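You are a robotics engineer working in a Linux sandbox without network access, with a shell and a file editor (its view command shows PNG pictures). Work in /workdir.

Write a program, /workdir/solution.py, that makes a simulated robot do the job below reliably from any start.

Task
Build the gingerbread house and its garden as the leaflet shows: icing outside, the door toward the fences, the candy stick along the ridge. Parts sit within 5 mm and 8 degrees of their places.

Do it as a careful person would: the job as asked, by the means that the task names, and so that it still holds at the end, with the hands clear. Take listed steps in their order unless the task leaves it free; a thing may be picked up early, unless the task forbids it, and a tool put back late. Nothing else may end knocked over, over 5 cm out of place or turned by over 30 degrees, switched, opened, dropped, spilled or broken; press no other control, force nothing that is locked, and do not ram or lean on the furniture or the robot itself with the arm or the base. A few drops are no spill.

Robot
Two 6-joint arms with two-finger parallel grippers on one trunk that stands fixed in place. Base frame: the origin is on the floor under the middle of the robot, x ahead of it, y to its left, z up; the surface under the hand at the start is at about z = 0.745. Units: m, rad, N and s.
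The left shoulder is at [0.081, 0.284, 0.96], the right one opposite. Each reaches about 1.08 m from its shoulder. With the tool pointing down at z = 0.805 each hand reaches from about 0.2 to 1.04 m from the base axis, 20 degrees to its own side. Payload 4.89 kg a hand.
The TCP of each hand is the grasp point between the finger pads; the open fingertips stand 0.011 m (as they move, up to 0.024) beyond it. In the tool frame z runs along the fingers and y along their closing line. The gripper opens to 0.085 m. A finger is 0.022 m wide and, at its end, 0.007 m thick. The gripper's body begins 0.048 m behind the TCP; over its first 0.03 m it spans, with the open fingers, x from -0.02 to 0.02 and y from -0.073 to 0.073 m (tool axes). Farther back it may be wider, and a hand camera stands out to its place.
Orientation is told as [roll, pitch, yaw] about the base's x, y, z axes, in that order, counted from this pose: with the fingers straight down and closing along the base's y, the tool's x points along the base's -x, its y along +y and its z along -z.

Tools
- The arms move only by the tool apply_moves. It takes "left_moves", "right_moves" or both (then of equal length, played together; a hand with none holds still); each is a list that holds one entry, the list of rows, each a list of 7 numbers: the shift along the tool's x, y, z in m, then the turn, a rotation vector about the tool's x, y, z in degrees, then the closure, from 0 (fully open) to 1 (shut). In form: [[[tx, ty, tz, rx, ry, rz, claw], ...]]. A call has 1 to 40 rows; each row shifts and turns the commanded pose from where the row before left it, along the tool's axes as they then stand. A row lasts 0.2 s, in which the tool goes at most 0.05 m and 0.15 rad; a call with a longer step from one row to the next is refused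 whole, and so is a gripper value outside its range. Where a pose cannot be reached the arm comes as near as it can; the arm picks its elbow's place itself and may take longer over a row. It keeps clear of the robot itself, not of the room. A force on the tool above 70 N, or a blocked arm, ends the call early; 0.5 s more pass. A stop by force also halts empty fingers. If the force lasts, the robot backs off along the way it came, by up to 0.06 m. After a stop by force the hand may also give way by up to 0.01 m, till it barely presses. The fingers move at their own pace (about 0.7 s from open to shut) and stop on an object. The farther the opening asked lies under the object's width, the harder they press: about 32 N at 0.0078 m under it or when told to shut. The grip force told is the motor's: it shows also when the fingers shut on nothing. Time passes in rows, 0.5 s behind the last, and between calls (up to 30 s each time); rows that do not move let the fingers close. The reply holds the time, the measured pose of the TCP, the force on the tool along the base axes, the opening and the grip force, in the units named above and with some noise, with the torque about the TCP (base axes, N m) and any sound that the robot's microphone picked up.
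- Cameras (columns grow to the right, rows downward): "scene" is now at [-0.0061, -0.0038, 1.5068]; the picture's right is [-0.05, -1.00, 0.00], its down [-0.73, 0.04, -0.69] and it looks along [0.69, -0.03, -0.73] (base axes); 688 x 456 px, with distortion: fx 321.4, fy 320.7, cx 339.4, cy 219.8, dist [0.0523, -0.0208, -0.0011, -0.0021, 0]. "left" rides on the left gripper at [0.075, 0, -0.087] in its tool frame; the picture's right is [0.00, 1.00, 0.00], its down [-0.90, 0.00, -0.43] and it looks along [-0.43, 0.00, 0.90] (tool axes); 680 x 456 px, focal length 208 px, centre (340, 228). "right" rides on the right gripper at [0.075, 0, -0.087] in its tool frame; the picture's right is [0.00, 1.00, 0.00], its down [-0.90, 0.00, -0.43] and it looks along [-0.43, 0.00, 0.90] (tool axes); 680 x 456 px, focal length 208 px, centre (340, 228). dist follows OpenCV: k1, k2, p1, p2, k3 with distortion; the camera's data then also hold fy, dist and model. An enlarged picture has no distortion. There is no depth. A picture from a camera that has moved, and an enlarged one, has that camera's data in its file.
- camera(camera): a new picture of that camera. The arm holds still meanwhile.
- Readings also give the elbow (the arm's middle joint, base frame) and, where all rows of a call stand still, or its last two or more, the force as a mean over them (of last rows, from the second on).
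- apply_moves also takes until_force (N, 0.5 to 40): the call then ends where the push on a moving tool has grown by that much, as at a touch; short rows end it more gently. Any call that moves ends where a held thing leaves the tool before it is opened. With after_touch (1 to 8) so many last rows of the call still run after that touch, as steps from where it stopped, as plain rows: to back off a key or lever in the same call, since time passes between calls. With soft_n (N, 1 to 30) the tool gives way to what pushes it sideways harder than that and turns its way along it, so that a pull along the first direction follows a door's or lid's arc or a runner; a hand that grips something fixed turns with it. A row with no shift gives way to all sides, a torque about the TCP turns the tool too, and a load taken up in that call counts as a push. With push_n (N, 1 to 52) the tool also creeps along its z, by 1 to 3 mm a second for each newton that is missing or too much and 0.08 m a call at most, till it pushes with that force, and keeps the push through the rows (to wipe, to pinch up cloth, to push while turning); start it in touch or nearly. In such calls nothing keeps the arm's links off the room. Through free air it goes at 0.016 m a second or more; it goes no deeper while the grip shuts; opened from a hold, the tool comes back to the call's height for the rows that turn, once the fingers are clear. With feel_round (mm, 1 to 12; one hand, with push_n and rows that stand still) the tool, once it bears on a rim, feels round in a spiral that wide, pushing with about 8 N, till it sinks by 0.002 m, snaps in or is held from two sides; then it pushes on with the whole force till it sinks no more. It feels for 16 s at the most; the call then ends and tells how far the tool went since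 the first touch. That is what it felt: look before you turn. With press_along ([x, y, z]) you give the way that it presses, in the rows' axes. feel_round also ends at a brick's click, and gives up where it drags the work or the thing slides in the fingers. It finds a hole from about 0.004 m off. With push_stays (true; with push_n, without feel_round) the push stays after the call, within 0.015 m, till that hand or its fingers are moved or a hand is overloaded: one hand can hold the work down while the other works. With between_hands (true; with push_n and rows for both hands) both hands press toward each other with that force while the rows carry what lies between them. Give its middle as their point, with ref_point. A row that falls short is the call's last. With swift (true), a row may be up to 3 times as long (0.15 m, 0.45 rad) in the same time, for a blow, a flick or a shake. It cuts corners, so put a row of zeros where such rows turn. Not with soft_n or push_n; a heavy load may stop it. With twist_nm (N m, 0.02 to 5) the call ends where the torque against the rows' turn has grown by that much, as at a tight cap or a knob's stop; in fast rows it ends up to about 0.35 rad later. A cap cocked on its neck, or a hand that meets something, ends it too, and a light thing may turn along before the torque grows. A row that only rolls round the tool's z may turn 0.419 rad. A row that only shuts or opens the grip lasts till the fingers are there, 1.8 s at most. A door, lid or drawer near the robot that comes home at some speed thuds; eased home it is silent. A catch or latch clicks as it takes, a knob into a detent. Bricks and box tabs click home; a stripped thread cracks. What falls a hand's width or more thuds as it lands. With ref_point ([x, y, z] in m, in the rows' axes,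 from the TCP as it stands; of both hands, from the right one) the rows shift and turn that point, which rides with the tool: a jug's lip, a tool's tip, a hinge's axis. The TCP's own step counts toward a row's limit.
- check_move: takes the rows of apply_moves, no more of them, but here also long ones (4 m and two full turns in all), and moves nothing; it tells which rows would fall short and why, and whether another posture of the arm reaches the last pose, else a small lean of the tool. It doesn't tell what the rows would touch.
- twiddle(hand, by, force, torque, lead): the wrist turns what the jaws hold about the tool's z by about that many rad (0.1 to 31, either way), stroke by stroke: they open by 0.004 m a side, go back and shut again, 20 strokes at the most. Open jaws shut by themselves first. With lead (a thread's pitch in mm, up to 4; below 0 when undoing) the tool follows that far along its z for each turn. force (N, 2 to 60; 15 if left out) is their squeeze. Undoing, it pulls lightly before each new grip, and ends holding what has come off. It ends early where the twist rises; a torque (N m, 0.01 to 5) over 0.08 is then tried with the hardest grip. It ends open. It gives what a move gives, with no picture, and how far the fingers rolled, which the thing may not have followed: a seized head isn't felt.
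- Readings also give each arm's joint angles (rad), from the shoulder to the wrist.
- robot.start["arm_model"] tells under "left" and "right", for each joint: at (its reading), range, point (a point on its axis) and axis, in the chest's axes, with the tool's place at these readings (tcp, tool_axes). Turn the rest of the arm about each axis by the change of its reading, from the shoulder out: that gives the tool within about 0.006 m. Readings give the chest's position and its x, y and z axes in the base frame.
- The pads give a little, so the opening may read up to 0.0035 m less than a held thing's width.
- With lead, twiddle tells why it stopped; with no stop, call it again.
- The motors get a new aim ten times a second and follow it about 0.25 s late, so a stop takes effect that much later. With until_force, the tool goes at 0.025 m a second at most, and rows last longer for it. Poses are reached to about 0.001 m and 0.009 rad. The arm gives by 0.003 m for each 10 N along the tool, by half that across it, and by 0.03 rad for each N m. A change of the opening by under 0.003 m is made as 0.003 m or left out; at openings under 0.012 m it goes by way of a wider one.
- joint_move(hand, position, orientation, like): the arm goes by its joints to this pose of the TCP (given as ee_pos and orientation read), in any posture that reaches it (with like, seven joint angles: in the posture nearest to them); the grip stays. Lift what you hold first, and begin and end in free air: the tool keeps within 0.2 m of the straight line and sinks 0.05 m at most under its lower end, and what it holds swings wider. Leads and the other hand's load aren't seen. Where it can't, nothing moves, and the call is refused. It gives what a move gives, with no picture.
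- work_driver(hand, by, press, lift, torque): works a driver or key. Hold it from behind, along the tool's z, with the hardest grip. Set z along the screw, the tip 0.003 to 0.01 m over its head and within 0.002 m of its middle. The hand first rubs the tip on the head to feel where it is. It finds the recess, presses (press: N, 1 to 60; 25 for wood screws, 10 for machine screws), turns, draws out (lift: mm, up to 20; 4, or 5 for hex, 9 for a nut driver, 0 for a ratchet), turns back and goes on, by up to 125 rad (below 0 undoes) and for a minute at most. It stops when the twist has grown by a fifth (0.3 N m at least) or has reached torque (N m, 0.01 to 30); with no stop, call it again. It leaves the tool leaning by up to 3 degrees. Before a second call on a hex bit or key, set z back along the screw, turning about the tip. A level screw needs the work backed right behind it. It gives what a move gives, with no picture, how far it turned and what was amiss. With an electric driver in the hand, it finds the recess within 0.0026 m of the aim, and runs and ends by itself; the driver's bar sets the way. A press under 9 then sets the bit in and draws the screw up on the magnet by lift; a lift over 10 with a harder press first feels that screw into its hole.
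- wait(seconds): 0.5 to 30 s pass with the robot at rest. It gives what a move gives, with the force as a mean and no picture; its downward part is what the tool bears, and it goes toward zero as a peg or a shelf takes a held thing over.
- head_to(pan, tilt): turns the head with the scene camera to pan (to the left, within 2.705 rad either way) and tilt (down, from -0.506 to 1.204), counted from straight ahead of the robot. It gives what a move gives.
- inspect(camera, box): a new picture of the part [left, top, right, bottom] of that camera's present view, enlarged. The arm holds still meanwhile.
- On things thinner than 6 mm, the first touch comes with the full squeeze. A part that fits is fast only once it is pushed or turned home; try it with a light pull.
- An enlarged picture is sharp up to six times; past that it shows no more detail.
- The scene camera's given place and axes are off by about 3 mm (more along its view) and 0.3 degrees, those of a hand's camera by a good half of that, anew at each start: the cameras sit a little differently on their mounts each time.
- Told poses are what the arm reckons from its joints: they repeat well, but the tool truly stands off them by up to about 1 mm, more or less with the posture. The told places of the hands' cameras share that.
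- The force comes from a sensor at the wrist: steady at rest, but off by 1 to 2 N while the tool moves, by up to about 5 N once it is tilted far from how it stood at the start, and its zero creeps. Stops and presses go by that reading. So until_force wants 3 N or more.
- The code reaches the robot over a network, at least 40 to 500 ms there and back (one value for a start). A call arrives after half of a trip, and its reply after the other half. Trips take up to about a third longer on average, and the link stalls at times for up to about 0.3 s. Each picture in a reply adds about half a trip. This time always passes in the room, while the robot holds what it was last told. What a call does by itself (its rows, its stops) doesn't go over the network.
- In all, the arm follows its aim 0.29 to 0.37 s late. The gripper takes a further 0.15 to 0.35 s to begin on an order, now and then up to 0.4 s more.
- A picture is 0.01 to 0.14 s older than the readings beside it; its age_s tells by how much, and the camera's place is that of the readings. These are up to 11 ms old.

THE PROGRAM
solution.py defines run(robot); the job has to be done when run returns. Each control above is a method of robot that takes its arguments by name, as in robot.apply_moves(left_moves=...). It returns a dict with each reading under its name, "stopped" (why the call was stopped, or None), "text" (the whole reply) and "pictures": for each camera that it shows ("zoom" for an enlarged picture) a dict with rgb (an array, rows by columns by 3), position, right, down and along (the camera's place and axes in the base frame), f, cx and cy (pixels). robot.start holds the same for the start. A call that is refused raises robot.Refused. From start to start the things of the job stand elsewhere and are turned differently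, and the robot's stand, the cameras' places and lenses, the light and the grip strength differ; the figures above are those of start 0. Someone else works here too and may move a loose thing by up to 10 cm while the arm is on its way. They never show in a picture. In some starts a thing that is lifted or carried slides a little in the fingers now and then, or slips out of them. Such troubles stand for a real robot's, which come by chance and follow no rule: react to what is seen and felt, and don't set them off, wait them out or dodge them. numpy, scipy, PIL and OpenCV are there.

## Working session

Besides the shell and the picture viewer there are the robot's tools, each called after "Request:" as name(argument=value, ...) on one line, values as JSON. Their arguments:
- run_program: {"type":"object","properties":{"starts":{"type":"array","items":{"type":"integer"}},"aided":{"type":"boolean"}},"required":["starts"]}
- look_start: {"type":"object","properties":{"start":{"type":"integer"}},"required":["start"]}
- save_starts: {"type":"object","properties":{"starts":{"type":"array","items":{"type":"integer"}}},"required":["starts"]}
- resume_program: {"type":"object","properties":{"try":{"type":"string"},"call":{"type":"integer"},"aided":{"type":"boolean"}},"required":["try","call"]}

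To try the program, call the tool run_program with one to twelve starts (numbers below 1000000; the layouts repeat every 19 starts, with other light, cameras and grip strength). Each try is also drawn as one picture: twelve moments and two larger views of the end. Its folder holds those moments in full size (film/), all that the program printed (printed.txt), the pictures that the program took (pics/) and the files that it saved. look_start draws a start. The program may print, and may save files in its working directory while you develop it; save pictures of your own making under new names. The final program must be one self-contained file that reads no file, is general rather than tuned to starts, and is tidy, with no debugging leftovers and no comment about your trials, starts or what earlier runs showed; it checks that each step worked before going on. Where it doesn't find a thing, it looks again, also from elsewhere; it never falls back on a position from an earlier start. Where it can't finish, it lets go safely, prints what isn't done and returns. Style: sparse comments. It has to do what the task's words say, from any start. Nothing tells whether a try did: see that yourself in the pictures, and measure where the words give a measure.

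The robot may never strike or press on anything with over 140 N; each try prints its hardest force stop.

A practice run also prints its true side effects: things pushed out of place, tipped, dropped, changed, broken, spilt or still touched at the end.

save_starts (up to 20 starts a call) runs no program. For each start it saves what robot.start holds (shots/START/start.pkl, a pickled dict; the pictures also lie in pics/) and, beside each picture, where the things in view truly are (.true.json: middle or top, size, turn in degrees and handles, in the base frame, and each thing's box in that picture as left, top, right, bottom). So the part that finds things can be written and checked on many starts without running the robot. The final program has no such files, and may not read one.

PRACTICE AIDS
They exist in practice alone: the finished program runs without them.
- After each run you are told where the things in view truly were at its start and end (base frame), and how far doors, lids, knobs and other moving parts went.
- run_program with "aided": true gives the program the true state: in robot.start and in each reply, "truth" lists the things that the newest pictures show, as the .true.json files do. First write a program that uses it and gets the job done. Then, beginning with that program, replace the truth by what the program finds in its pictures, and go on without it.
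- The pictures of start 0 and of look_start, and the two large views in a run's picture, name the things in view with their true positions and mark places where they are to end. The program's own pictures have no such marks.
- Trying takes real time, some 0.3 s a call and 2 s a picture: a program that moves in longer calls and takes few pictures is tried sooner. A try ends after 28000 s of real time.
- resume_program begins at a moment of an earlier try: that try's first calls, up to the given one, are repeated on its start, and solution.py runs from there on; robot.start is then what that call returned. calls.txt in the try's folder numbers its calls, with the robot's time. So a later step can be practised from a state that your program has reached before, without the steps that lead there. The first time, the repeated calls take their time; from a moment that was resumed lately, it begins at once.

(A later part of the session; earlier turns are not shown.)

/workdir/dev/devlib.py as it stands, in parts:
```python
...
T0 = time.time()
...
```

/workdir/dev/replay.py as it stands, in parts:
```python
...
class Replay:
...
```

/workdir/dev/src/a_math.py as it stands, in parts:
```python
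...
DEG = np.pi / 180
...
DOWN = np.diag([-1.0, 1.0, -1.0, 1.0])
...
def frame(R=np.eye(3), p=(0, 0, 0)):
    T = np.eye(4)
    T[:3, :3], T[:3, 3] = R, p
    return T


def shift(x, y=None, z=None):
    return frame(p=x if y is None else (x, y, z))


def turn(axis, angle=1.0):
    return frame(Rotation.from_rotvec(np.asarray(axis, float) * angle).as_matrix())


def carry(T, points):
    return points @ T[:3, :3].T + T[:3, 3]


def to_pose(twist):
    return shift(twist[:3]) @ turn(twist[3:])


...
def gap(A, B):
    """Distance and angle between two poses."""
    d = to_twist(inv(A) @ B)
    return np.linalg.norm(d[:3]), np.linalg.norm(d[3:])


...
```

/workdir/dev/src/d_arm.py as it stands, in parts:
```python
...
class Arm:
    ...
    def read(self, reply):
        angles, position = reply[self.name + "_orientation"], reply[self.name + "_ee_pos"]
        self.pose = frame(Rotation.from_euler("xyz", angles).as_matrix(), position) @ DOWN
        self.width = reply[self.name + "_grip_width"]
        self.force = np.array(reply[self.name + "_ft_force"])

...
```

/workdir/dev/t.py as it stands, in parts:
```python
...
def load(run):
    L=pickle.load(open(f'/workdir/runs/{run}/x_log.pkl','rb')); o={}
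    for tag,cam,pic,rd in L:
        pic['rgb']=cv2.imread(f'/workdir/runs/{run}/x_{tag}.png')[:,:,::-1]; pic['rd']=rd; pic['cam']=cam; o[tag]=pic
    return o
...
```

Request:
run_program(starts=[5,1,0,3])

```text
start 5: the program ran to its end; ended at 298 s after 155 calls; force stops 0; side effects: none; picture: runs/015_start5/film.png
truly, at the start (base frame, m): slotted house base middle [0.623, 0.012, 0.753], turned 177.0 degrees; door gable middle [0.706, 0.41, 0.802], turned -87.0 degrees; window gable middle [0.771, 0.413, 0.802], turned -87.0 degrees; gingerbread side middle [0.641, 0.407, 0.778], turned -87.0 degrees; gingerbread side middle [0.576, 0.404, 0.778], turned -87.0 degrees; gingerbread tree middle [0.777, 0.278, 0.79], turned -87.0 degrees; gingerbread tree middle [0.712, 0.275, 0.79], turned -87.0 degrees; red lollipop middle [0.674, 0.173, 0.756], turned -154.0 degrees; red lollipop middle [0.515, 0.209, 0.756], turned 85.0 degrees; gingerbread man middle [0.647, 0.272, 0.784], turned -87.0 degrees; gingerbread fence middle [0.573, -0.213, 0.769], turned -83.0 degrees; gingerbread fence middle [0.585, -0.317, 0.769], turned -83.0 degrees; gingerbread roof middle [0.705, -0.18, 0.761], turned -83.0 degrees; gingerbread roof middle [0.717, -0.284, 0.761], turned -83.0 degrees; candy stick middle [0.725, -0.359, 0.765], turned -83.0 degrees; roof board middle [0.669, -0.262, 0.755], turned -83.0 degrees
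truly, at the end (base frame, m): slotted house base middle [0.623, 0.012, 0.753], turned 177.0 degrees; door gable middle [0.63, 0.024, 0.807], turned 177.0 degrees; window gable middle [0.771, 0.413, 0.802], turned -87.0 degrees; gingerbread side middle [0.641, 0.407, 0.778], turned -87.0 degrees; gingerbread side middle [0.576, 0.404, 0.778], turned -87.0 degrees; gingerbread tree middle [0.777, 0.278, 0.79], turned -87.0 degrees; gingerbread tree middle [0.712, 0.275, 0.79], turned -87.0 degrees; red lollipop middle [0.674, 0.173, 0.756], turned -154.0 degrees; red lollipop middle [0.515, 0.209, 0.756], turned 85.0 degrees; gingerbread man middle [0.647, 0.272, 0.784], turned -87.0 degrees; gingerbread fence middle [0.573, -0.213, 0.769], turned -83.0 degrees; gingerbread fence middle [0.585, -0.317, 0.769], turned -83.0 degrees; gingerbread roof middle [0.705, -0.18, 0.761], turned -83.0 degrees; gingerbread roof middle [0.717, -0.284, 0.761], turned -83.0 degrees; candy stick middle [0.725, -0.359, 0.765], turned -83.0 degrees; roof board middle [0.669, -0.262, 0.755], turned -83.0 degrees
Looking again: a gable did not stay where it was put.
Looking again: a gable is not where it was.
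Looking again: a gable is not where it was.
Looking again: a gable is not where it was.
Looking again: a gable is not where it was.
Looking again: a gable is not where it was.
Looking again: a gable is not where it was.
Looking again: a gable is not where it was.
Not done: gable, gable

start 1: the program ran to its end; ended at 116 s after 73 calls; force stops 0; side effects: none; picture: runs/015_start1/film.png
truly, at the start (base frame, m): slotted house base middle [0.701, -0.058, 0.753], turned -93.0 degrees; door gable middle [0.685, 0.295, 0.802], turned -90.0 degrees; window gable middle [0.75, 0.295, 0.802], turned -90.0 degrees; gingerbread side middle [0.62, 0.295, 0.778], turned -90.0 degrees; gingerbread side middle [0.555, 0.295, 0.778], turned -90.0 degrees; gingerbread tree middle [0.75, 0.16, 0.79], turned -90.0 degrees; gingerbread tree middle [0.685, 0.16, 0.79], turned -90.0 degrees; red lollipop middle [0.53, -0.013, 0.756], turned 61.0 degrees; red lollipop middle [0.629, 0.106, 0.756], turned -83.0 degrees; gingerbread man middle [0.62, 0.16, 0.784], turned -90.0 degrees; gingerbread fence middle [0.524, -0.29, 0.769], turned -90.0 degrees; gingerbread fence middle [0.524, -0.395, 0.769], turned -90.0 degrees; gingerbread roof middle [0.659, -0.272, 0.761], turned -90.0 degrees; gingerbread roof middle [0.659, -0.377, 0.761], turned -90.0 degrees; candy stick middle [0.659, -0.453, 0.765], turned -90.0 degrees; gable board middle [0.65, 0.245, 0.753], turned -90.0 degrees
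truly, at the end (base frame, m): slotted house base middle [0.701, -0.058, 0.753], turned -93.0 degrees; door gable middle [0.696, -0.103, 0.764], turned -86.0 degrees; window gable middle [0.75, 0.295, 0.802], turned -90.0 degrees; gingerbread side middle [0.62, 0.295, 0.778], turned -90.0 degrees; gingerbread side middle [0.555, 0.295, 0.778], turned -90.0 degrees; gingerbread tree middle [0.75, 0.16, 0.79], turned -90.0 degrees; gingerbread tree middle [0.685, 0.16, 0.79], turned -90.0 degrees; red lollipop middle [0.53, -0.013, 0.756], turned 61.0 degrees; red lollipop middle [0.629, 0.106, 0.756], turned -83.0 degrees; gingerbread man middle [0.62, 0.16, 0.784], turned -90.0 degrees; gingerbread fence middle [0.524, -0.29, 0.769], turned -90.0 degrees; gingerbread fence middle [0.524, -0.395, 0.769], turned -90.0 degrees; gingerbread roof middle [0.659, -0.272, 0.761], turned -90.0 degrees; gingerbread roof middle [0.659, -0.377, 0.761], turned -90.0 degrees; candy stick middle [0.659, -0.453, 0.765], turned -90.0 degrees; roof board middle [0.614, -0.35, 0.755], turned -90.0 degrees
Looking again: the arm was stopped on its way.
Looking again: no gable was found that can be moved to its place.
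Looking again: no gable was found that can be moved to its place.
Looking again: no gable was found that can be moved to its place.
Looking again: no gable was found that can be moved to its place.
Looking again: no gable was found that can be moved to its place.
Looking again: no gable was found that can be moved to its place.
Looking again: no gable was found that can be moved to its place.
Not done: gable, gable

start 0: the program ran to its end; ended at 206 s after 88 calls; force stops 0; side effects: gb front is still touched; picture: runs/015_start0/film.png
truly, at the start (base frame, m): slotted house base middle [0.751, -0.052, 0.753], turned -98.0 degrees; door gable middle [0.745, 0.311, 0.802], turned -94.0 degrees; window gable middle [0.81, 0.306, 0.802], turned -94.0 degrees; gingerbread side middle [0.68, 0.316, 0.778], turned -94.0 degrees; gingerbread side middle [0.615, 0.321, 0.778], turned -94.0 degrees; gingerbread tree middle [0.799, 0.171, 0.79], turned -94.0 degrees; gingerbread tree middle [0.734, 0.176, 0.79], turned -94.0 degrees; red lollipop middle [0.702, 0.221, 0.762], turned 159.0 degrees; red lollipop middle [0.58, 0.143, 0.762], turned -174.0 degrees; gingerbread man middle [0.669, 0.181, 0.784], turned -94.0 degrees; gingerbread fence middle [0.574, -0.288, 0.769], turned -90.0 degrees; gingerbread fence middle [0.573, -0.393, 0.769], turned -90.0 degrees; gingerbread roof middle [0.709, -0.271, 0.761], turned -90.0 degrees; gingerbread roof middle [0.708, -0.376, 0.761], turned -90.0 degrees; candy stick middle [0.707, -0.452, 0.765], turned -90.0 degrees; roof board middle [0.663, -0.349, 0.755], turned -90.0 degrees
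truly, at the end (base frame, m): slotted house base middle [0.751, -0.052, 0.753], turned -98.0 degrees; door gable middle [0.739, -0.05, 0.92], turned -98.0 degrees; window gable middle [0.81, 0.306, 0.802], turned -94.0 degrees; gingerbread side middle [0.68, 0.316, 0.778], turned -94.0 degrees; gingerbread side middle [0.615, 0.321, 0.778], turned -94.0 degrees; gingerbread tree middle [0.799, 0.171, 0.79], turned -94.0 degrees; gingerbread tree middle [0.734, 0.176, 0.79], turned -94.0 degrees; red lollipop middle [0.702, 0.221, 0.762], turned 159.0 degrees; red lollipop middle [0.58, 0.143, 0.762], turned -174.0 degrees; gingerbread man middle [0.669, 0.181, 0.784], turned -94.0 degrees; gingerbread fence middle [0.574, -0.288, 0.769], turned -90.0 degrees; gingerbread fence middle [0.573, -0.393, 0.769], turned -90.0 degrees; gingerbread roof middle [0.709, -0.271, 0.761], turned -90.0 degrees; gingerbread roof middle [0.708, -0.376, 0.761], turned -90.0 degrees; candy stick middle [0.707, -0.452, 0.765], turned -90.0 degrees; gingerbread leaflet middle [1.026, 0.009, 0.878], turned -99.0 degrees
Looking again: the part is not in the hand as it was.
Looking again: the part is not in the hand as it was.
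Looking again: the part is not in the hand as it was.
Looking again: the part is not in the hand as it was.
Looking again: the part is not in the hand as it was.
Looking again: the part is not in the hand as it was.
Looking again: the part is not in the hand as it was.
Looking again: the part is not in the hand as it was.
Not done: gable, gable

start 3: the program ran to its end; ended at 188 s after 90 calls; force stops 0; side effects: gb front is still touched; picture: runs/015_start3/film.png
truly, at the start (base frame, m): slotted house base middle [0.742, -0.105, 0.753], turned 93.0 degrees; door gable middle [0.735, 0.245, 0.802], turned -90.0 degrees; window gable middle [0.8, 0.245, 0.802], turned -90.0 degrees; gingerbread side middle [0.67, 0.245, 0.778], turned -90.0 degrees; gingerbread side middle [0.605, 0.245, 0.778], turned -90.0 degrees; gingerbread tree middle [0.8, 0.11, 0.79], turned -90.0 degrees; gingerbread tree middle [0.735, 0.11, 0.79], turned -90.0 degrees; red lollipop middle [0.605, 0.155, 0.78], turned -90.0 degrees; red lollipop middle [0.578, -0.002, 0.756], turned 68.0 degrees; gingerbread man middle [0.67, 0.11, 0.784], turned -90.0 degrees; gingerbread fence middle [0.588, -0.358, 0.769], turned -84.0 degrees; gingerbread fence middle [0.599, -0.463, 0.769], turned -84.0 degrees; gingerbread roof middle [0.72, -0.326, 0.761], turned -84.0 degrees; gingerbread roof middle [0.731, -0.43, 0.761], turned -84.0 degrees; candy stick middle [0.74, -0.506, 0.765], turned -84.0 degrees; gable board middle [0.7, 0.195, 0.753], turned -90.0 degrees
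truly, at the end (base frame, m): slotted house base middle [0.742, -0.105, 0.753], turned 93.0 degrees; door gable middle [0.755, -0.122, 0.938], turned 94.0 degrees; window gable middle [0.8, 0.245, 0.802], turned -90.0 degrees; gingerbread side middle [0.67, 0.245, 0.778], turned -90.0 degrees; gingerbread side middle [0.605, 0.245, 0.778], turned -90.0 degrees; gingerbread tree middle [0.8, 0.11, 0.79], turned -90.0 degrees; gingerbread tree middle [0.735, 0.11, 0.79], turned -90.0 degrees; red lollipop middle [0.605, 0.155, 0.78], turned -90.0 degrees; red lollipop middle [0.578, -0.002, 0.756], turned 68.0 degrees; gingerbread man middle [0.67, 0.11, 0.784], turned -90.0 degrees; gingerbread fence middle [0.588, -0.358, 0.769], turned -84.0 degrees; gingerbread fence middle [0.599, -0.463, 0.769], turned -84.0 degrees; gingerbread roof middle [0.72, -0.326, 0.761], turned -84.0 degrees; gingerbread roof middle [0.731, -0.43, 0.761], turned -84.0 degrees; candy stick middle [0.74, -0.506, 0.765], turned -84.0 degrees; gingerbread leaflet middle [1.042, -0.107, 0.878], turned -79.0 degrees
Looking again: the part is not in the hand as it was.
Looking again: the part is not in the hand as it was.
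Looking again: the part is not in the hand as it was.
Looking again: the part is not in the hand as it was.
Looking again: the part is not in the hand as it was.
Looking again: the part is not in the hand as it was.
Looking again: the part is not in the hand as it was.
Looking again: the part is not in the hand as it was.
Not done: gable, gable
```

```bash
cd /workdir; for s in 1 5; do echo == $s; sed -n '/^PLAN/,$p' runs/015_start$s/log.txt | grep -v -E "^(slot|loose|still|leaflet|icing)" | head -48; done
```

```text
== 1
PLAN gable left 0.0 [  0.     0.    92.25   0.   180.     0.  ] 0.024 0.016 to [  0.  -12.5  -2.    0.    0.    0. ] lean [0, 0]
    #27 61.9 l [683.  294.8 899.9] F [ 0.   0.7 -0.1] w 24.4 g 0.1   
  board [ 0.62  1.26 -0.02] 0.89 565
fetch gable [685.24 293.52 750.98   0.02   0.06 -89.97] 0.91 0.0 127
    #29 63.9 l [685.2 293.6 890.2] F [-0.4 -0.9  0.3] w 24.4 g 0.1 {'until_force': 6}  
  board [-0.11 -0.35 -0.01] 0.92 1225
fetch gable [685.01 293.51 750.95   0.09  -0.05 -90.  ] 0.86 0.84 354
    #32 65.5 l [685.2 293.5 890.2] F [-0.5  0.   0.2] w 24.4 g 0.1   
    #33 68.5 l [685.4 293.5 848.8] F [-0.7 -0.1  0.5] w 24.4 g 0.3 {'until_force': 5}  
    #34 70.5 l [684.6 293.5 842.9] F [-0.6 -0.1  0.5] w 24.4 g 0.0 {'until_force': 4}  
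    #35 71.8 l [684.6 293.5 843. ] F [-0.5  0.   0.8] w 6.4 g 20.4   
hold [-0.03  0.26 -0.21  0.08  0.14  0.39]
    #36 73.6 l [684.4 293.4 858.5] F [ 0.3  0.4 -0.8] w 6.4 g 20.6   
    #37 78.1 l [688.1 -59.1 968.3] F [-0.3  0.6 -0.6] w 0.0 g 16.4  stopped in row 19 (left hand): the held thing left the tool ['heard']
TROUBLE the arm was stopped on its way
LOST gable
    #38 79.7 l [688.1 -58.7 968.6] F [-0.1  0.5 -0.7] w 16.0 g 0.0   
    #39 84.3 l [ 420.2  519.4 1080.5] F [-0.3 -0.2 -0.6] w 16.0 g 0.1   
  board [ 0.01 -0.01  0.01] 0.89 479
  board [-0.47 -0.86  0.04] 1.0 999
  board [-0.02 -0.08  0.  ] 0.99 457
SURVEY missing {} placed 0
    #45 93.4 r [688.2 -48.9 891.1] F [ 0.3 -0.3  0.5] w 24.4 g 0.1   
    #47 99.8 r [ 718.5 -158.   889.6] F [0.3 0.4 0.5] w 24.4 g 0.1   
study gable [ 681.22 -110.86  764.14] [-0.66 -0.76  0.02] 0.46 0.82 837 [0.23 0.33 0.22 0.28 0.11 0.27]
TROUBLE no gable was found that can be moved to its place
    #49 104.0 r [ 419.6 -520.7 1078.7] F [ 0.9 -0.1 -0.2] w 24.4 g 0.2   
  board [ 0.    0.01 -0.  ] 0.98 423
  board [-0.05 -0.03  0.  ] 1.0 1003
  board [-0.   -0.01 -0.  ] 0.99 457
SURVEY missing {} placed 0
TROUBLE no gable was found that can be moved to its place
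  board [-0.    0.03  0.  ] 0.98 424
  board [ 0.02  0.   -0.  ] 1.0 1003
  board [ 0.01  0.05 -0.  ] 0.99 457
SURVEY missing {} placed 0
TROUBLE no gable was found that can be moved to its place
  board [ 0.    0.01 -0.  ] 0.98 424
  board [-0.    0.01 -0.  ] 1.0 1003
  board [ 0.  0. -0.] 0.99 457
SURVEY missing {} placed 0
TROUBLE no gable was found that can be moved to its place
  board [ 0. -0.  0.] 0.98 424
  board [ 0.   -0.01  0.  ] 1.0 1003
  board [-0. -0. -0.] 0.99 457
SURVEY missing {} placed 0
TROUBLE no gable was found that can be moved to its place
  board [ 0.  0. -0.] 0.98 424
== 5
PLAN gable left 0.0 [  0.     0.    92.25   0.   180.     0.  ] 0.024 0.016 to [  0.  -12.5  -2.    0.    0.    0. ] lean [0, 0]
    #27 67.8 l [705.5 410.1 902.8] F [-0.4  0.4 -0.2] w 24.3 g 0.0   
  board [ 0.06  0.98 -0.05] 0.88 599
fetch gable [705.93 409.5  750.99   0.09   0.12 -87.25] 0.88 0.0 162
    #29 70.0 l [706.3 409.3 889.8] F [-0.5 -0.1  0.1] w 24.3 g 0.0 {'until_force': 6}  
  board [-0.09 -0.22  0.02] 0.94 1152
fetch gable [705.75 409.5  750.95   0.04   0.03 -87.25] 0.84 0.83 358
    #32 72.0 l [705.2 409.5 889.8] F [0.  0.  0.2] w 24.3 g 0.1   
    #33 73.2 l [706.5 409.6 890.1] F [0.3 0.2 0.3] w 24.3 g 0.2   
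    #34 74.3 l [705.2 409.7 890.1] F [0.  0.1 0.3] w 24.3 g 0.0   
    #35 77.4 l [705.5 409.5 848.2] F [ 0.2 -0.1  0.2] w 24.3 g 0.1 {'until_force': 5}  
    #36 79.5 l [705.2 409.7 843.6] F [-0.1  0.6  0. ] w 24.3 g 0.0 {'until_force': 4}  
    #37 81.2 l [705.2 409.7 843.5] F [-0.2  0.2  0. ] w 6.5 g 24.5   
hold [-0.3   0.53  0.3  -0.01 -0.07  0.28]
    #38 83.1 l [705.2 409.5 859.7] F [ 0.2  0.  -1. ] w 6.5 g 24.8   
    #39 89.1 l [622.9  23.7 969.3] F [-0.4  0.5 -0.4] w 6.5 g 25.0   
  board [-0.13  0.09  0.  ] 0.99 460
sight gable 2 
     [-0.12282444  0.47235807 -0.16086085  0.13317083  0.04765262 -0.03601117] 0.49 0.00 156 
     [ 2.21879906  0.55460697 -2.5594817   0.13911707 -1.65234227 -0.03431556] 0.79 0.00 154 
     [ 6.04050830e+00  5.76531214e-01 -5.99258179e+00  1.35695116e-01
 -7.42200427e-01  2.80385304e-03] 0.81 0.00 149
    #41 96.8 l [629.   24.5 866.7] F [ 0.   0.1 -0.4] w 6.5 g 25.4 {'until_force': 6}  
  board [-0.   -0.2   0.01] 0.99 1105
sight gable 0 
     [-0.07763425  0.62884141 -0.17633635  0.17529643  0.09341266 -0.06535969] 0.76 0.00 241 
     [ 0.26728991  0.61718112 -0.86697944  0.16904279 -0.01971088 -0.06354798] 0.76 0.00 242 
     [ 4.00496149  0.55293149 -4.68867716  0.13098214 -2.65651222 -0.01285449] 0.80 0.00 234
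    #44 99.0 l [629.1  24.4 862.7] F [ 0.7 -0.2 -0.3] w 6.5 g 25.2   
over (0, 0) [-0.08  0.12 14.91  0.2   0.08 -0.03]
    #45 102.1 l [629.6  24.  853. ] F [0.6 0.5 0.4] w 6.5 g 24.5 {'until_force': 3} stopped in row 12 (left hand): TOUCH 
    #46 104.0 l [629.5  23.9 853. ] F [0.5 0.  1.3] w 6.5 g 24.7 {'until_force': 8} stopped in row 6 (left hand): TOUCH 
down [-0.8   0.59  5.19  0.2   0.25 -0.03]
    #47 105.5 l [629.  24. 862.] F [-0.2  0.1 -1.3] w 6.5 g 24.9   
    #48 106.6 l [629.5  24.1 863.2] F [ 0.1  0.2 -1.1] w 6.5 g 25.0   
    #49 107.8 l [629.5  24.1 863.2] F [ 0.2  0.3 -0.8] w 6.5 g 24.6   
    #50 108.9 l [629.5  24.1 863.2] F [ 0.   0.2 -1.2] w 6.5 g 25.4   
    #51 110.0 l [629.5  24.1 863.2] F [ 0.3 -0.1 -0.7] w 6.5 g 24.7   
    #52 111.1 l [629.4  24.1 862.2] F [ 0.  -0.1 -0.2] w 6.5 g 24.9   
over (0, 0) [-0.39  0.4  14.41  0.2   0.08 -0.03]
    #53 114.1 l [629.5  23.6 853. ] F [-0.3  0.3  1.2] w 6.5 g 24.8 {'until_force': 3} stopped in row 11 (left hand): TOUCH 
    #54 116.0 l [629.6  23.8 852.9] F [-0.4  0.6  0.6] w 6.5 g 24.5 {'until_force': 8} stopped in row 6 (left hand): TOUCH 
down [-0.81 -0.01  5.09 -0.2   0.19 -0.13]
    #55 117.6 l [628.8  23.9 862. ] F [ 0.4 -0.1 -0.9] w 6.5 g 24.9   
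  board [ 0.    0.19 -0.01] 1.0 1100
sight gable 0 
     [ 0.11202533  0.23277877 -0.094791    0.05438326 -0.01619012  0.10090792] 0.78 0.00 235 
     [ 1.33247378  0.20355503 -1.30023371  0.03402464 -0.65270361  0.12572661] 0.78 0.00 237 
```

```bash
cd /workdir; for s in 0 3; do echo == $s; sed -n '/^PLAN/,$p' runs/015_start$s/log.txt | grep -v -E "^(slot|loose|still|leaflet|icing)" | head -22; done; ls runs/015_start5/*.jpg runs/015_start0/*.jpg | head -30
```

```text
== 0
PLAN gable left 0.0 [  0.     0.    92.25   0.   180.     0.  ] 0.024 0.016 to [  0.  -12.5  -2.    0.    0.    0. ] lean [0, 0]
    #27 76.3 l [743.  310.5 902.8] F [-0.9  0.4  0. ] w 24.4 g 0.0   
  board [ 0.55  0.6  -0.04] 0.91 613
fetch gable [744.38 309.79 750.99   0.07  -0.07 -94.54] 0.86 0.0 160
    #29 79.0 l [744.7 309.3 890.5] F [0.7 0.2 0.1] w 24.4 g 0.0 {'until_force': 6}  
  board [ 0.01 -0.22  0.01] 0.94 1396
fetch gable [744.23 309.77 750.96  -0.05  -0.06 -94.54] 0.79 0.82 330
    #32 81.9 l [744.7 310.9 889.7] F [ 0.3  0.  -0.3] w 24.4 g 0.0   
    #33 83.3 l [743.8 309.5 889.8] F [ 0.1  0.1 -0.1] w 24.4 g 0.0   
    #34 86.6 l [743.9 309.6 848. ] F [-0.6 -0.3  0.4] w 24.4 g 0.0 {'until_force': 5}  
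    #35 88.7 l [745.1 310.7 843.3] F [0.  0.  0.1] w 24.4 g 0.0 {'until_force': 4}  
    #36 90.5 l [745.  310.6 843.3] F [ 0.1 -0.3  0.4] w 6.0 g 30.8   
hold [-0.78 -0.71  0.09 -0.24 -0.07 -0.17]
    #37 92.4 l [744.5 310.7 858.8] F [-0.2  0.1 -1.4] w 6.0 g 31.3   
    #38 97.4 l [738.2 -50.1 971.8] F [ 0.4  0.1 -0.3] w 6.0 g 31.5   
  board [ 0.37  0.23 -0.01] 0.96 447
sight gable 2 
     [-0.23887407 -0.02000508  0.00321856 -0.05326237 -0.00864911  0.05503656] 0.56 0.00 155 
     [ 0.45734242 -0.02878472  0.02609198 -0.05584066 -0.78801816  0.04730237] 0.57 0.00 155 
     [ 13.35344229  -0.18790203 -11.97654237  -0.04452034  -4.78806897
   0.04492471] 0.64 0.00 146
TROUBLE the part is not in the hand as it was
== 3
PLAN gable left 0.0 [  0.     0.    92.25   0.   180.     0.  ] 0.024 0.016 to [  0.  -12.5  -2.    0.    0.    0. ] lean [0, 0]
    #27 65.9 l [733.7 246.9 901.6] F [-0.8  0.2  0.1] w 24.4 g 0.0   
  board [-0.55  0.14 -0.04] 0.89 605
fetch gable [734.33 246.17 751.01   0.09  -0.02 -89.99] 0.87 0.0 164
    #29 67.9 l [735.  246.1 890.7] F [-0.4  0.   0.9] w 24.4 g 0.0 {'until_force': 6}  
  board [-0.   -0.13 -0.  ] 0.96 1322
fetch gable [734.3  246.1  750.96  -0.07   0.02 -90.  ] 0.86 0.82 333
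    #32 69.9 l [734.  246.4 889.9] F [-0.1 -0.2  0.3] w 24.4 g 0.0   
    #33 73.0 l [734.2 246.4 848. ] F [-0.2 -0.6  0.7] w 24.4 g 0.0 {'until_force': 5}  
    #34 74.8 l [734.3 246.3 843.1] F [ 0.6 -0.4 -0.5] w 24.4 g 0.2 {'until_force': 4}  
    #35 76.5 l [734.3 246.3 843.1] F [ 1.  -0.5 -0.2] w 4.8 g 34.7   
hold [-0.15  0.1  -0.12  0.06 -0.15  0.1 ]
    #36 78.3 l [733.9 246.2 859.3] F [-0.2 -0.5 -0.6] w 4.8 g 34.3   
    #37 86.7 l [ 752.3 -103.8  970.8] F [ 0.   1.1 -0.4] w 4.8 g 35.0   
  board [ 0.87 -0.42 -0.01] 1.0 459
sight gable 2 
     [ 0.35434842 -0.03150113  0.09438851  0.02313218 -0.19429488  0.02511685] 0.41 0.00 129 
     [ 2.05425699 -0.03321264 -0.76658115  0.01031694  0.08065454  0.02209951] 0.50 0.00 127 
     [ 53.54512759   0.39886113  11.82689674   0.21976735 -34.85555186
  -0.07893533] 0.61 0.64 66
    #39 94.5 l [ 754.  -100.9  863.8] F [-1.2 -1.   1.1] w 4.8 g 34.5 {'until_force': 6}  
  board [-0.89 -0.11  0.04] 0.95 886
runs/015_start0/s026_survey.jpg
runs/015_start0/s028_fetch_gable.jpg
runs/015_start0/s031_fetch_gable.jpg
runs/015_start0/s039_sight_gable.jpg
runs/015_start0/s044_survey.jpg
runs/015_start0/s046_sight_gable.jpg
runs/015_start0/s051_survey.jpg
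runs/015_start0/s053_sight_gable.jpg
runs/015_start0/s058_survey.jpg
runs/015_start0/s060_sight_gable.jpg
runs/015_start0/s065_survey.jpg
runs/015_start0/s067_sight_gable.jpg
runs/015_start0/s072_survey.jpg
runs/015_start0/s074_sight_gable.jpg
runs/015_start0/s079_survey.jpg
runs/015_start0/s081_sight_gable.jpg
runs/015_start0/s086_survey.jpg
runs/015_start0/s088_sight_gable.jpg
runs/015_start5/s026_survey.jpg
runs/015_start5/s028_fetch_gable.jpg
runs/015_start5/s031_fetch_gable.jpg
runs/015_start5/s040_sight_gable.jpg
runs/015_start5/s043_sight_gable.jpg
runs/015_start5/s057_sight_gable.jpg
runs/015_start5/s077_sight_gable.jpg
runs/015_start5/s085_placed_gable.jpg
runs/015_start5/s090_survey.jpg
runs/015_start5/s095_study_gable.jpg
runs/015_start5/s100_survey.jpg
runs/015_start5/s105_study_gable.jpg
```

View /workdir/runs/015_start5/s043_sight_gable.jpg

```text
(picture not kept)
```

```bash
cd /workdir; sed -n '/^PLAN/,$p' runs/015_start5/log.txt | grep -v -E "^(slot|loose|still|leaflet|icing)" | sed -n 49,110p; python3 -c "
import pickle
f=open('runs/015_start1/calls.pkl','rb')
for k in range(38): c=pickle.load(f)
print(c[2]['text'][:1500])"
```

```text
     [ 1.56315574  0.20866104 -1.56727157  0.0390027  -0.82726196  0.13242721] 0.79 0.00 238
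    #58 119.7 l [628.6  24.1 863.1] F [ 0.3  0.  -0.7] w 6.5 g 25.0   
    #59 120.8 l [628.6  24.1 863.1] F [ 0.3  0.2 -0.9] w 6.5 g 25.1   
    #60 121.9 l [627.5  24.1 862.8] F [ 0.4  0.  -0.7] w 6.5 g 24.6   
    #61 123.0 l [628.8  24.1 863.2] F [ 0.4  0.3 -0.9] w 6.5 g 25.2   
    #62 124.1 l [628.7  24.  863.1] F [ 0.2  0.1 -1. ] w 6.5 g 25.0   
over (1, 0) [ 0.22 -0.12 15.2  -0.15  0.18 -0.03]
    #63 127.0 l [627.8  24.7 853.1] F [-0.1  0.3  0.2] w 6.5 g 24.8 {'until_force': 3} stopped in row 10 (left hand): TOUCH 
    #64 129.0 l [628.   24.5 852.8] F [0.1 0.  1. ] w 6.5 g 24.9 {'until_force': 8} stopped in row 6 (left hand): TOUCH 
down [ 1.14 -0.57  4.91 -0.15  0.06  0.09]
    #65 130.5 l [627.6  24.3 862.9] F [ 0.3 -0.1 -0.5] w 6.5 g 24.9   
    #66 131.6 l [630.1  24.1 862.8] F [ 0.   0.  -0.9] w 6.5 g 25.0   
    #67 132.7 l [630.2  24.1 862.7] F [-0.2  0.2 -0.3] w 6.5 g 25.4   
    #68 133.8 l [630.1  24.1 862.7] F [ 0.   0.4 -0.4] w 6.5 g 25.3   
over (-1, 0) [-1.18 -0.39 14.8  -0.21  0.18  0.09]
    #69 136.9 l [630.4  24.2 853. ] F [0.3 0.1 0.8] w 6.5 g 24.5 {'until_force': 3} stopped in row 12 (left hand): TOUCH 
    #70 138.9 l [630.5  23.9 852.8] F [ 0.3 -0.4  0.8] w 6.5 g 25.0 {'until_force': 8} stopped in row 6 (left hand): TOUCH 
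down [-1.78  0.26  4.89  0.08  0.29 -0.2 ]
    #71 140.4 l [630.2  24.2 862.9] F [-0.3  0.1 -0.8] w 6.5 g 25.1   
    #72 141.5 l [629.2  23.2 863. ] F [ 0.1  0.4 -0.9] w 6.5 g 24.9   
over (0, 0.8) [-0.43  0.83 15.09 -0.04  0.24 -0.2 ]
    #73 144.4 l [629.7  23.1 852.8] F [ 0.2 -0.2  0.4] w 6.5 g 24.9 {'until_force': 3} stopped in row 11 (left hand): TOUCH 
    #74 146.2 l [629.6  23.  852.7] F [0.4 0.3 0.3] w 6.5 g 24.5 {'until_force': 8} stopped in row 5 (left hand): TOUCH 
down [-1.24  1.02  4.78 -0.03  0.46 -0.08]
    #75 147.7 l [629.2  23.1 862.5] F [ 0.2 -0.2 -1.1] w 6.5 g 24.8   
  board [ 0.12 -0.15  0.  ] 1.0 1074
sight gable 1 
     [ 0.21898022 -0.56649219 -0.03291093 -0.48112283 -0.11156844  0.0099808 ] 0.77 0.00 235 
     [ 1.91019215 -0.61369421 -1.57746219 -0.50673902 -1.15983533 -0.00588898] 0.81 0.00 238 
     [-1.20362694 -0.29626724  0.71850255 -0.30919767 -4.45438595  0.16022682] 0.80 0.00 251
    #78 149.9 l [629.2  25.3 864.5] F [-0.3  0.  -0.8] w 6.5 g 25.1   
    #79 151.0 l [629.2  25.2 864.5] F [ 0.1 -0.2 -0.9] w 6.5 g 25.6   
over (0, -0.8) [ 0.06 -0.72 14.93 -0.03 -0.12 -0.16]
    #80 154.6 l [630.   25.  852.1] F [0.2 0.4 0.7] w 6.5 g 24.9 {'until_force': 3} stopped in row 14 (left hand): TOUCH 
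    #81 156.2 l [629.9  24.9 851.9] F [-1.6  0.5  5.9] w 6.5 g 25.1 {'until_force': 8}  
down [-1.16 -0.46  2.3  -0.03  0.16 -0.1 ]
    #82 158.1 l [629.9  24.9 851.9] F [0.3 0.  0.5] w 15.9 g 0.0   
    #83 160.2 l [629.7  25.6 895.3] F [ 0.1 -0.1 -0.8] w 15.9 g 0.1   
  board [-0.16  0.02  0.01] 1.0 1162
placed gable [ 1.21  0.92  0.65  0.75 -0.57  0.12] 0.66 0.0
TROUBLE a gable did not stay where it was put
    #86 168.2 l [ 418.9  519.4 1080. ] F [ 0.3  0.  -0.7] w 15.9 g 0.1   
  board [ 0.12  0.06 -0.01] 0.98 536
  board [-0.   -0.69  0.04] 1.0 747
  board [-0.02 -0.05  0.  ] 1.0 492
SURVEY missing {} placed 0
    #92 175.2 l [663.4 130.4 886.9] F [ 0.2 -0.2  0. ] w 15.9 g 0.1   
    #94 181.9 l [611.  -94.7 889.6] F [0.4 0.3 0. ] w 15.9 g 0.1   
study gable [623.14  23.63 800.44] [-0.14  0.02  0.99] 0.47 0.0 200 [0.85 0.3  1.22 0.35 0.8  0.22]
TROUBLE a gable is not where it was
    #96 187.6 l [ 421.1  520.4 1079.2] F [-0.1  0.  -0.3] w 15.9 g 0.0   
  board [ 0.01  0.   -0.  ] 0.98 536
  board [ 0.   -0.07  0.  ] 1.0 746
  board [ 0. -0.  0.] 1.0 492
SURVEY missing {} placed 0
    #102 194.5 l [665.6 131.9 888.6] F [0.  0.3 0.5] w 15.9 g 0.1   
    #104 201.3 l [612.9 -95.4 889.1] F [ 0.2 -0.2  0.5] w 15.9 g 0.1   
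study gable [623.41  23.48 800.4 ] [-0.14  0.02  0.99] 0.5 0.4 192 [0.87 0.3  1.15 0.34 0.75 0.21]
TROUBLE a gable is not where it was
    #106 206.9 l [ 421.8  520.2 1080. ] F [ 0.5 -0.1 -0.4] w 15.9 g 0.0   
  board [-0.  0. -0.] 0.98 536
  board [ 0.   -0.01 -0.  ] 1.0 746
t: 78.1
left_ee_pos: [0.6881, -0.0591, 0.9683]
left_orientation: [-0.003, 0.002, -1.616]
left_ft_force: [-0.3, 0.6, -0.6]
left_torque: [-0.08, -0.02, -0.02]
left_grip_width: 0.0
left_grip_force: 16.4
left_joint angles: [0.482, 0.756, 0.0, 0.963, 1.717, 1.571, -1.136]
left_elbow: [0.315, 0.279, 1.2691]
right_ee_pos: [0.4185, -0.5192, 1.0801]
right_orientation: [-0.002, -0.004, -0.002]
right_ft_force: [-0.4, -0.2, 0.3]
right_torque: [0.03, -0.07, 0.0]
right_grip_width: 0.0244
right_grip_force: 0.1
right_joint angles: [-0.639, -0.346, 0.0, 2.014, 1.672, 1.571, -0.637]
right_elbow: [-0.052, -0.3289, 1.3601]
left joints allow a turn about the tool's z of: [1.92, -4.189]
chest position: [0.0002, 0.0, 0.96]
chest axes: [[1.0, -0.0001, 0.0], [0.0001, 1.0, 0.0001], [0.0, -0.0001, 1.0]]
head pan, tilt: [0.0, 0.85]
heard: thud
stopped in row 19 (left hand): the held thing left the tool; the commanded pose is now the measured one
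```

```bash
cd /workdir; python3 -c "
import cv2,glob,numpy as np
a=[cv2.imread(sorted(glob.glob(f'runs/015_start{s}/*sight*'))[0])[:,:680] for s in (0,3,5)]
b=cv2.imread(sorted(glob.glob('runs/015_start3/*sight*'))[1])
cv2.imwrite('v/a.png',np.vstack([np.hstack(a[:2]),b]))"; sed -n '/^PLAN/,$p' runs/015_start3/log.txt | grep -v -E "^(slot|loose|still|leaflet|icing)" | sed -n 22,30p; ls runs; cat runs/011_start*/printed.txt | head -5
```

```text
  board [-0.89 -0.11  0.04] 0.95 886
sight gable 0 
     [ 0.28461368  0.01741547 -0.05914947  0.05858034 -0.14651114 -0.0284166 ] 0.20 0.57 277 
     [ 4.68538708  0.02232822 -0.25385323  0.04935393 -3.10117416 -0.02466874] 0.22 0.53 271 
     [ 8.95030963e+00  2.99098627e-02 -4.70075327e+00 -6.48301687e-03
  8.66274550e-01  2.49401528e-02] 0.22 0.44 257
TROUBLE the part is not in the hand as it was
    #42 101.4 l [ 419.3  519.4 1078.9] F [ 0.4 -0.7 -0.5] w 4.8 g 34.8   
  board [-0.01  0.48 -0.03] 1.0 461
002_start0
003_start0
004_start0
005_start0
006_start0
007_start0
008_start0
009_start1
009_start21
010_start0
010_start1
010_start10
010_start11
010_start2
010_start3
010_start4
010_start5
010_start6
010_start7
010_start8
010_start9
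011_start5
012_start5
013_start5
014_start0
014_start1
014_start5
015_start0
015_start1
015_start3
015_start5
```

View /workdir/v/a.png

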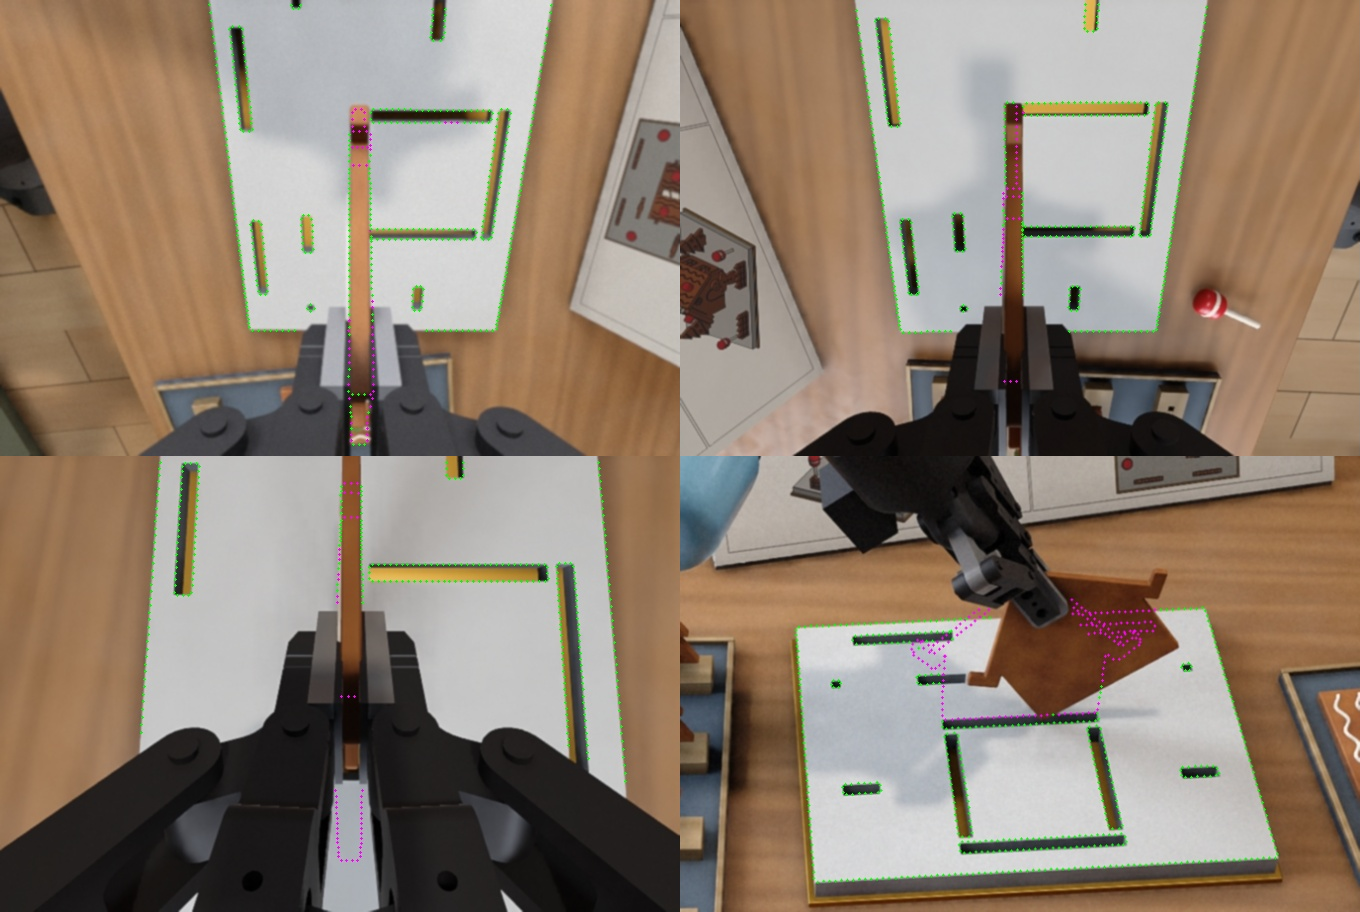

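```bash
cd /workdir; python3 - <<'E'
import json,glob
for s in range(19):
    d={}
    for f in glob.glob(f'shots/{s}/**/*.true.json',recursive=True):
        j=json.load(open(f))
        for t in (j if isinstance(j,list) else j.get('things',j)):
            d.setdefault(t['name'],t.get('size'))
    print(s,{k.replace('gingerbread ',''):[round(x*1000) for x in v] for k,v in d.items() if v and any(w in k for w in('door','side','tree','man','fence','d roof','candy','lolli','base'))})
print(json.dumps(j)[:900])
E
```

```text
0 {'slotted house base': [260, 210, 16], 'door gable': [129, 7, 103], 'side': [78, 7, 55], 'tree': [50, 7, 78], 'red lollipop': [21, 21, 58], 'man': [46, 7, 67], 'fence': [60, 7, 37], 'roof': [73, 130, 21], 'candy stick': [12, 110, 12]}
1 {'slotted house base': [260, 210, 16], 'door gable': [129, 7, 103], 'side': [78, 7, 55], 'tree': [50, 7, 78], 'red lollipop': [21, 21, 58], 'man': [46, 7, 67], 'fence': [60, 7, 37], 'roof': [73, 130, 21], 'candy stick': [12, 110, 12]}
2 {'slotted house base': [260, 210, 16], 'door gable': [129, 7, 103], 'side': [78, 7, 55], 'tree': [50, 7, 78], 'red lollipop': [21, 21, 58], 'man': [46, 7, 67], 'fence': [60, 7, 37], 'roof': [73, 130, 21], 'candy stick': [12, 110, 12]}
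3 {'slotted house base': [260, 210, 16], 'door gable': [129, 7, 103], 'side': [78, 7, 55], 'tree': [50, 7, 78], 'red lollipop': [21, 21, 58], 'man': [46, 7, 67], 'fence': [60, 7, 37], 'roof': [73, 130, 21], 'candy stick': [12, 110, 12]}
4 {'slotted house base': [260, 210, 16], 'door gable': [129, 7, 103], 'side': [78, 7, 55], 'tree': [50, 7, 78], 'red lollipop': [21, 21, 58], 'man': [46, 7, 67], 'fence': [60, 7, 37], 'roof': [73, 130, 21], 'candy stick': [12, 110, 12]}
5 {'slotted house base': [260, 210, 16], 'door gable': [129, 7, 103], 'side': [78, 7, 55], 'tree': [50, 7, 78], 'red lollipop': [21, 21, 58], 'man': [46, 7, 67], 'fence': [60, 7, 37], 'roof': [73, 130, 21], 'candy stick': [12, 110, 12]}
6 {'slotted house base': [260, 210, 16], 'door gable': [129, 7, 103], 'side': [78, 7, 55], 'tree': [50, 7, 78], 'red lollipop': [21, 21, 58], 'man': [46, 7, 67], 'fence': [60, 7, 37], 'roof': [73, 130, 21], 'candy stick': [12, 110, 12]}
7 {'slotted house base': [260, 210, 16], 'door gable': [129, 7, 103], 'side': [78, 7, 55], 'tree': [50, 7, 78], 'red lollipop': [21, 21, 58], 'man': [46, 7, 67], 'fence': [60, 7, 37], 'roof': [73, 130, 21], 'candy stick': [12, 110, 12]}
8 {'slotted house base': [260, 210, 16], 'door gable': [129, 7, 103], 'side': [78, 7, 55], 'tree': [50, 7, 78], 'red lollipop': [21, 21, 58], 'man': [46, 7, 67], 'fence': [60, 7, 37], 'roof': [73, 130, 21], 'candy stick': [12, 110, 12]}
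9 {'slotted house base': [260, 210, 16], 'door gable': [129, 7, 103], 'side': [78, 7, 55], 'tree': [50, 7, 78], 'red lollipop': [21, 21, 58], 'man': [46, 7, 67], 'fence': [60, 7, 37], 'roof': [73, 130, 21], 'candy stick': [12, 110, 12]}
10 {'slotted house base': [260, 210, 16], 'door gable': [129, 7, 103], 'side': [78, 7, 55], 'tree': [50, 7, 78], 'red lollipop': [21, 21, 58], 'man': [46, 7, 67], 'fence': [60, 7, 37], 'roof': [73, 130, 21], 'candy stick': [12, 110, 12]}
11 {'slotted house base': [260, 210, 16], 'door gable': [129, 7, 103], 'side': [78, 7, 55], 'tree': [50, 7, 78], 'red lollipop': [21, 21, 58], 'man': [46, 7, 67], 'fence': [60, 7, 37], 'roof': [73, 130, 21], 'candy stick': [12, 110, 12]}
12 {'slotted house base': [260, 210, 16], 'door gable': [129, 7, 103], 'side': [78, 7, 55], 'tree': [50, 7, 78], 'red lollipop': [21, 21, 58], 'man': [46, 7, 67], 'fence': [60, 7, 37], 'roof': [73, 130, 21], 'candy stick': [12, 110, 12]}
13 {'slotted house base': [260, 210, 16], 'door gable': [129, 7, 103], 'side': [78, 7, 55], 'tree': [50, 7, 78], 'red lollipop': [21, 21, 58], 'man': [46, 7, 67], 'fence': [60, 7, 37], 'roof': [73, 130, 21], 'candy stick': [12, 110, 12]}
14 {'slotted house base': [260, 210, 16], 'door gable': [129, 7, 103], 'side': [78, 7, 55], 'tree': [50, 7, 78], 'red lollipop': [21, 21, 58], 'man': [46, 7, 67], 'fence': [60, 7, 37], 'roof': [73, 130, 21], 'candy stick': [12, 110, 12]}
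15 {'slotted house base': [260, 210, 16], 'door gable': [129, 7, 103], 'side': [78, 7, 55], 'tree': [50, 7, 78], 'red lollipop': [21, 21, 58], 'man': [46, 7, 67], 'fence': [60, 7, 37], 'roof': [73, 130, 21], 'candy stick': [12, 110, 12]}
16 {'slotted house base': [260, 210, 16], 'door gable': [129, 7, 103], 'side': [78, 7, 55], 'tree': [50, 7, 78], 'red lollipop': [21, 21, 58], 'man': [46, 7, 67], 'fence': [60, 7, 37], 'roof': [73, 130, 21], 'candy stick': [12, 110, 12]}
17 {'slotted house base': [260, 210, 16], 'door gable': [129, 7, 103], 'side': [78, 7, 55], 'tree': [50, 7, 78], 'red lollipop': [21, 21, 58], 'man': [46, 7, 67], 'fence': [60, 7, 37], 'roof': [73, 130, 21], 'candy stick': [12, 110, 12]}
18 {'slotted house base': [260, 210, 16], 'door gable': [129, 7, 103], 'side': [78, 7, 55], 'tree': [50, 7, 78], 'red lollipop': [21, 21, 58], 'man': [46, 7, 67], 'fence': [60, 7, 37], 'roof': [73, 130, 21], 'candy stick': [12, 110, 12]}
{"time_s": 0.0, "things": [{"name": "slotted house base", "centre": [0.687, -0.016, 0.753], "size": [0.26, 0.21, 0.016], "yaw": -89.0, "tilt": 0, "foot_top_z": [0.745, 0.761], "box": [0, 122, 178, 240]}, {"name": "door gable", "centre": [0.677, 0.355, 0.802], "size": [0.129, 0.007, 0.103], "yaw": -87.0, "tilt": 0, "foot_top_z": [0.751, 0.854], "box": [238, 180, 317, 202]}, {"name": "window gable", "centre": [0.742, 0.358, 0.802], "size": [0.129, 0.007, 0.103], "yaw": -87.0, "tilt": 0, "foot_top_z": [0.751, 0.854], "box": [248, 214, 321, 242]}, {"name": "gingerbread side", "centre": [0.612, 0.351, 0.778], "size": [0.078, 0.007, 0.055], "yaw": -87.0, "tilt": 0, "foot_top_z": [0.751, 0.806], "box": [242, 141, 301, 151]}, {"name": "gingerbread side", "centre": [0.548, 0.347, 0.778], "size": [0.078, 0.007, 0.055], "yaw": -87.0, "tilt": 0, "foot_top_z":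 [0.751, 0.806], "box": [229, 89, 295, 10
```

```bash
cd /workdir; cat > dev/t12.py <<'E'
exec(open('/workdir/dev/replay.py').read())
def P(r,n): return frame(Rotation.from_euler('xyz',r[n+'_orientation']).as_matrix(),r[n+'_ee_pos'])@DOWN
def jac(model,q):
    T=np.eye(4); cols=[]; 
    js=model['joints'] if 'joints' in model else model
    for j,a in zip(js,q):
        ax=T[:3,:3]@np.array(j['axis']); p=carry(T,np.array(j['point'])); cols.append((ax,p))
        T=T@shift(np.array(j['point']))@turn(j['axis'],a-j['at'])@shift(-np.array(j['point']))
    tcp=carry(T,np.array(model['tcp']))
    return np.array([np.r_[np.cross(ax,tcp-p),ax] for ax,p in cols]).T
R=Replay(sys.argv[1]); m=R.start['arm_model']; 
if len(sys.argv)>3: print(m['left'])
last=R.start
for k,(name,kw,r) in enumerate(R.L):
    if name=='apply_moves':
        n='left' if 'left_moves' in kw else 'right'; T=P(last,n); T0=T
        for row in kw[n+'_moves'][0]: T=T@to_pose(np.r_[row[:3],np.array(row[3:6])*DEG])
        M=P(r,n); tw=lambda A,B: np.r_[B[:3,3]-A[:3,3],Rotation.from_matrix(B[:3,:3]@A[:3,:3].T).as_rotvec()]
        J=jac(m[n],r[n+'_joint angles']); J=np.delete(J,2,1)
        if k>=int(sys.argv[2]) and not r['stopped'] and gap(T0,T)[0]<0.06:
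            print(k,n[0],len(kw[n+'_moves'][0]),'cmd',tw(T0,T)[:3]*1e3,'err',tw(T,M)[:3]*1e3,' dq',(np.linalg.solve(J,tw(T0,T))*1e3).round(1),'eq',(np.linalg.solve(J,tw(T,M))*1e3).round(1))
    if 'left_ee_pos' in r: last=r
E
python3 dev/t12.py 015_start5 28 1 | cut -c1-220
```

```text
{'at': [-0.25115, -0.01553, 0.0, 1.83207, 1.81619, 1.5701, -0.25028], 'range': [[-2.96706, 2.96706], [-1.65806, 1.95477], [0.0, 0.0], [0.03491, 2.86234], [-1.15192, 4.76475], [-2.96706, 2.96706], [-3.05433, 3.05433]], 'pTraceback (most recent call last):
  File "/workdir/dev/t12.py", line 19, in <module>
    J=jac(m[n],r[n+'_joint angles']); J=np.delete(J,2,1)
  File "/workdir/dev/t12.py", line 7, in jac
    ax=T[:3,:3]@np.array(j['axis']); p=carry(T,np.array(j['point'])); cols.append((ax,p))
                         ~^^^^^^^^
TypeError: string indices must be integers, not 'str'
```

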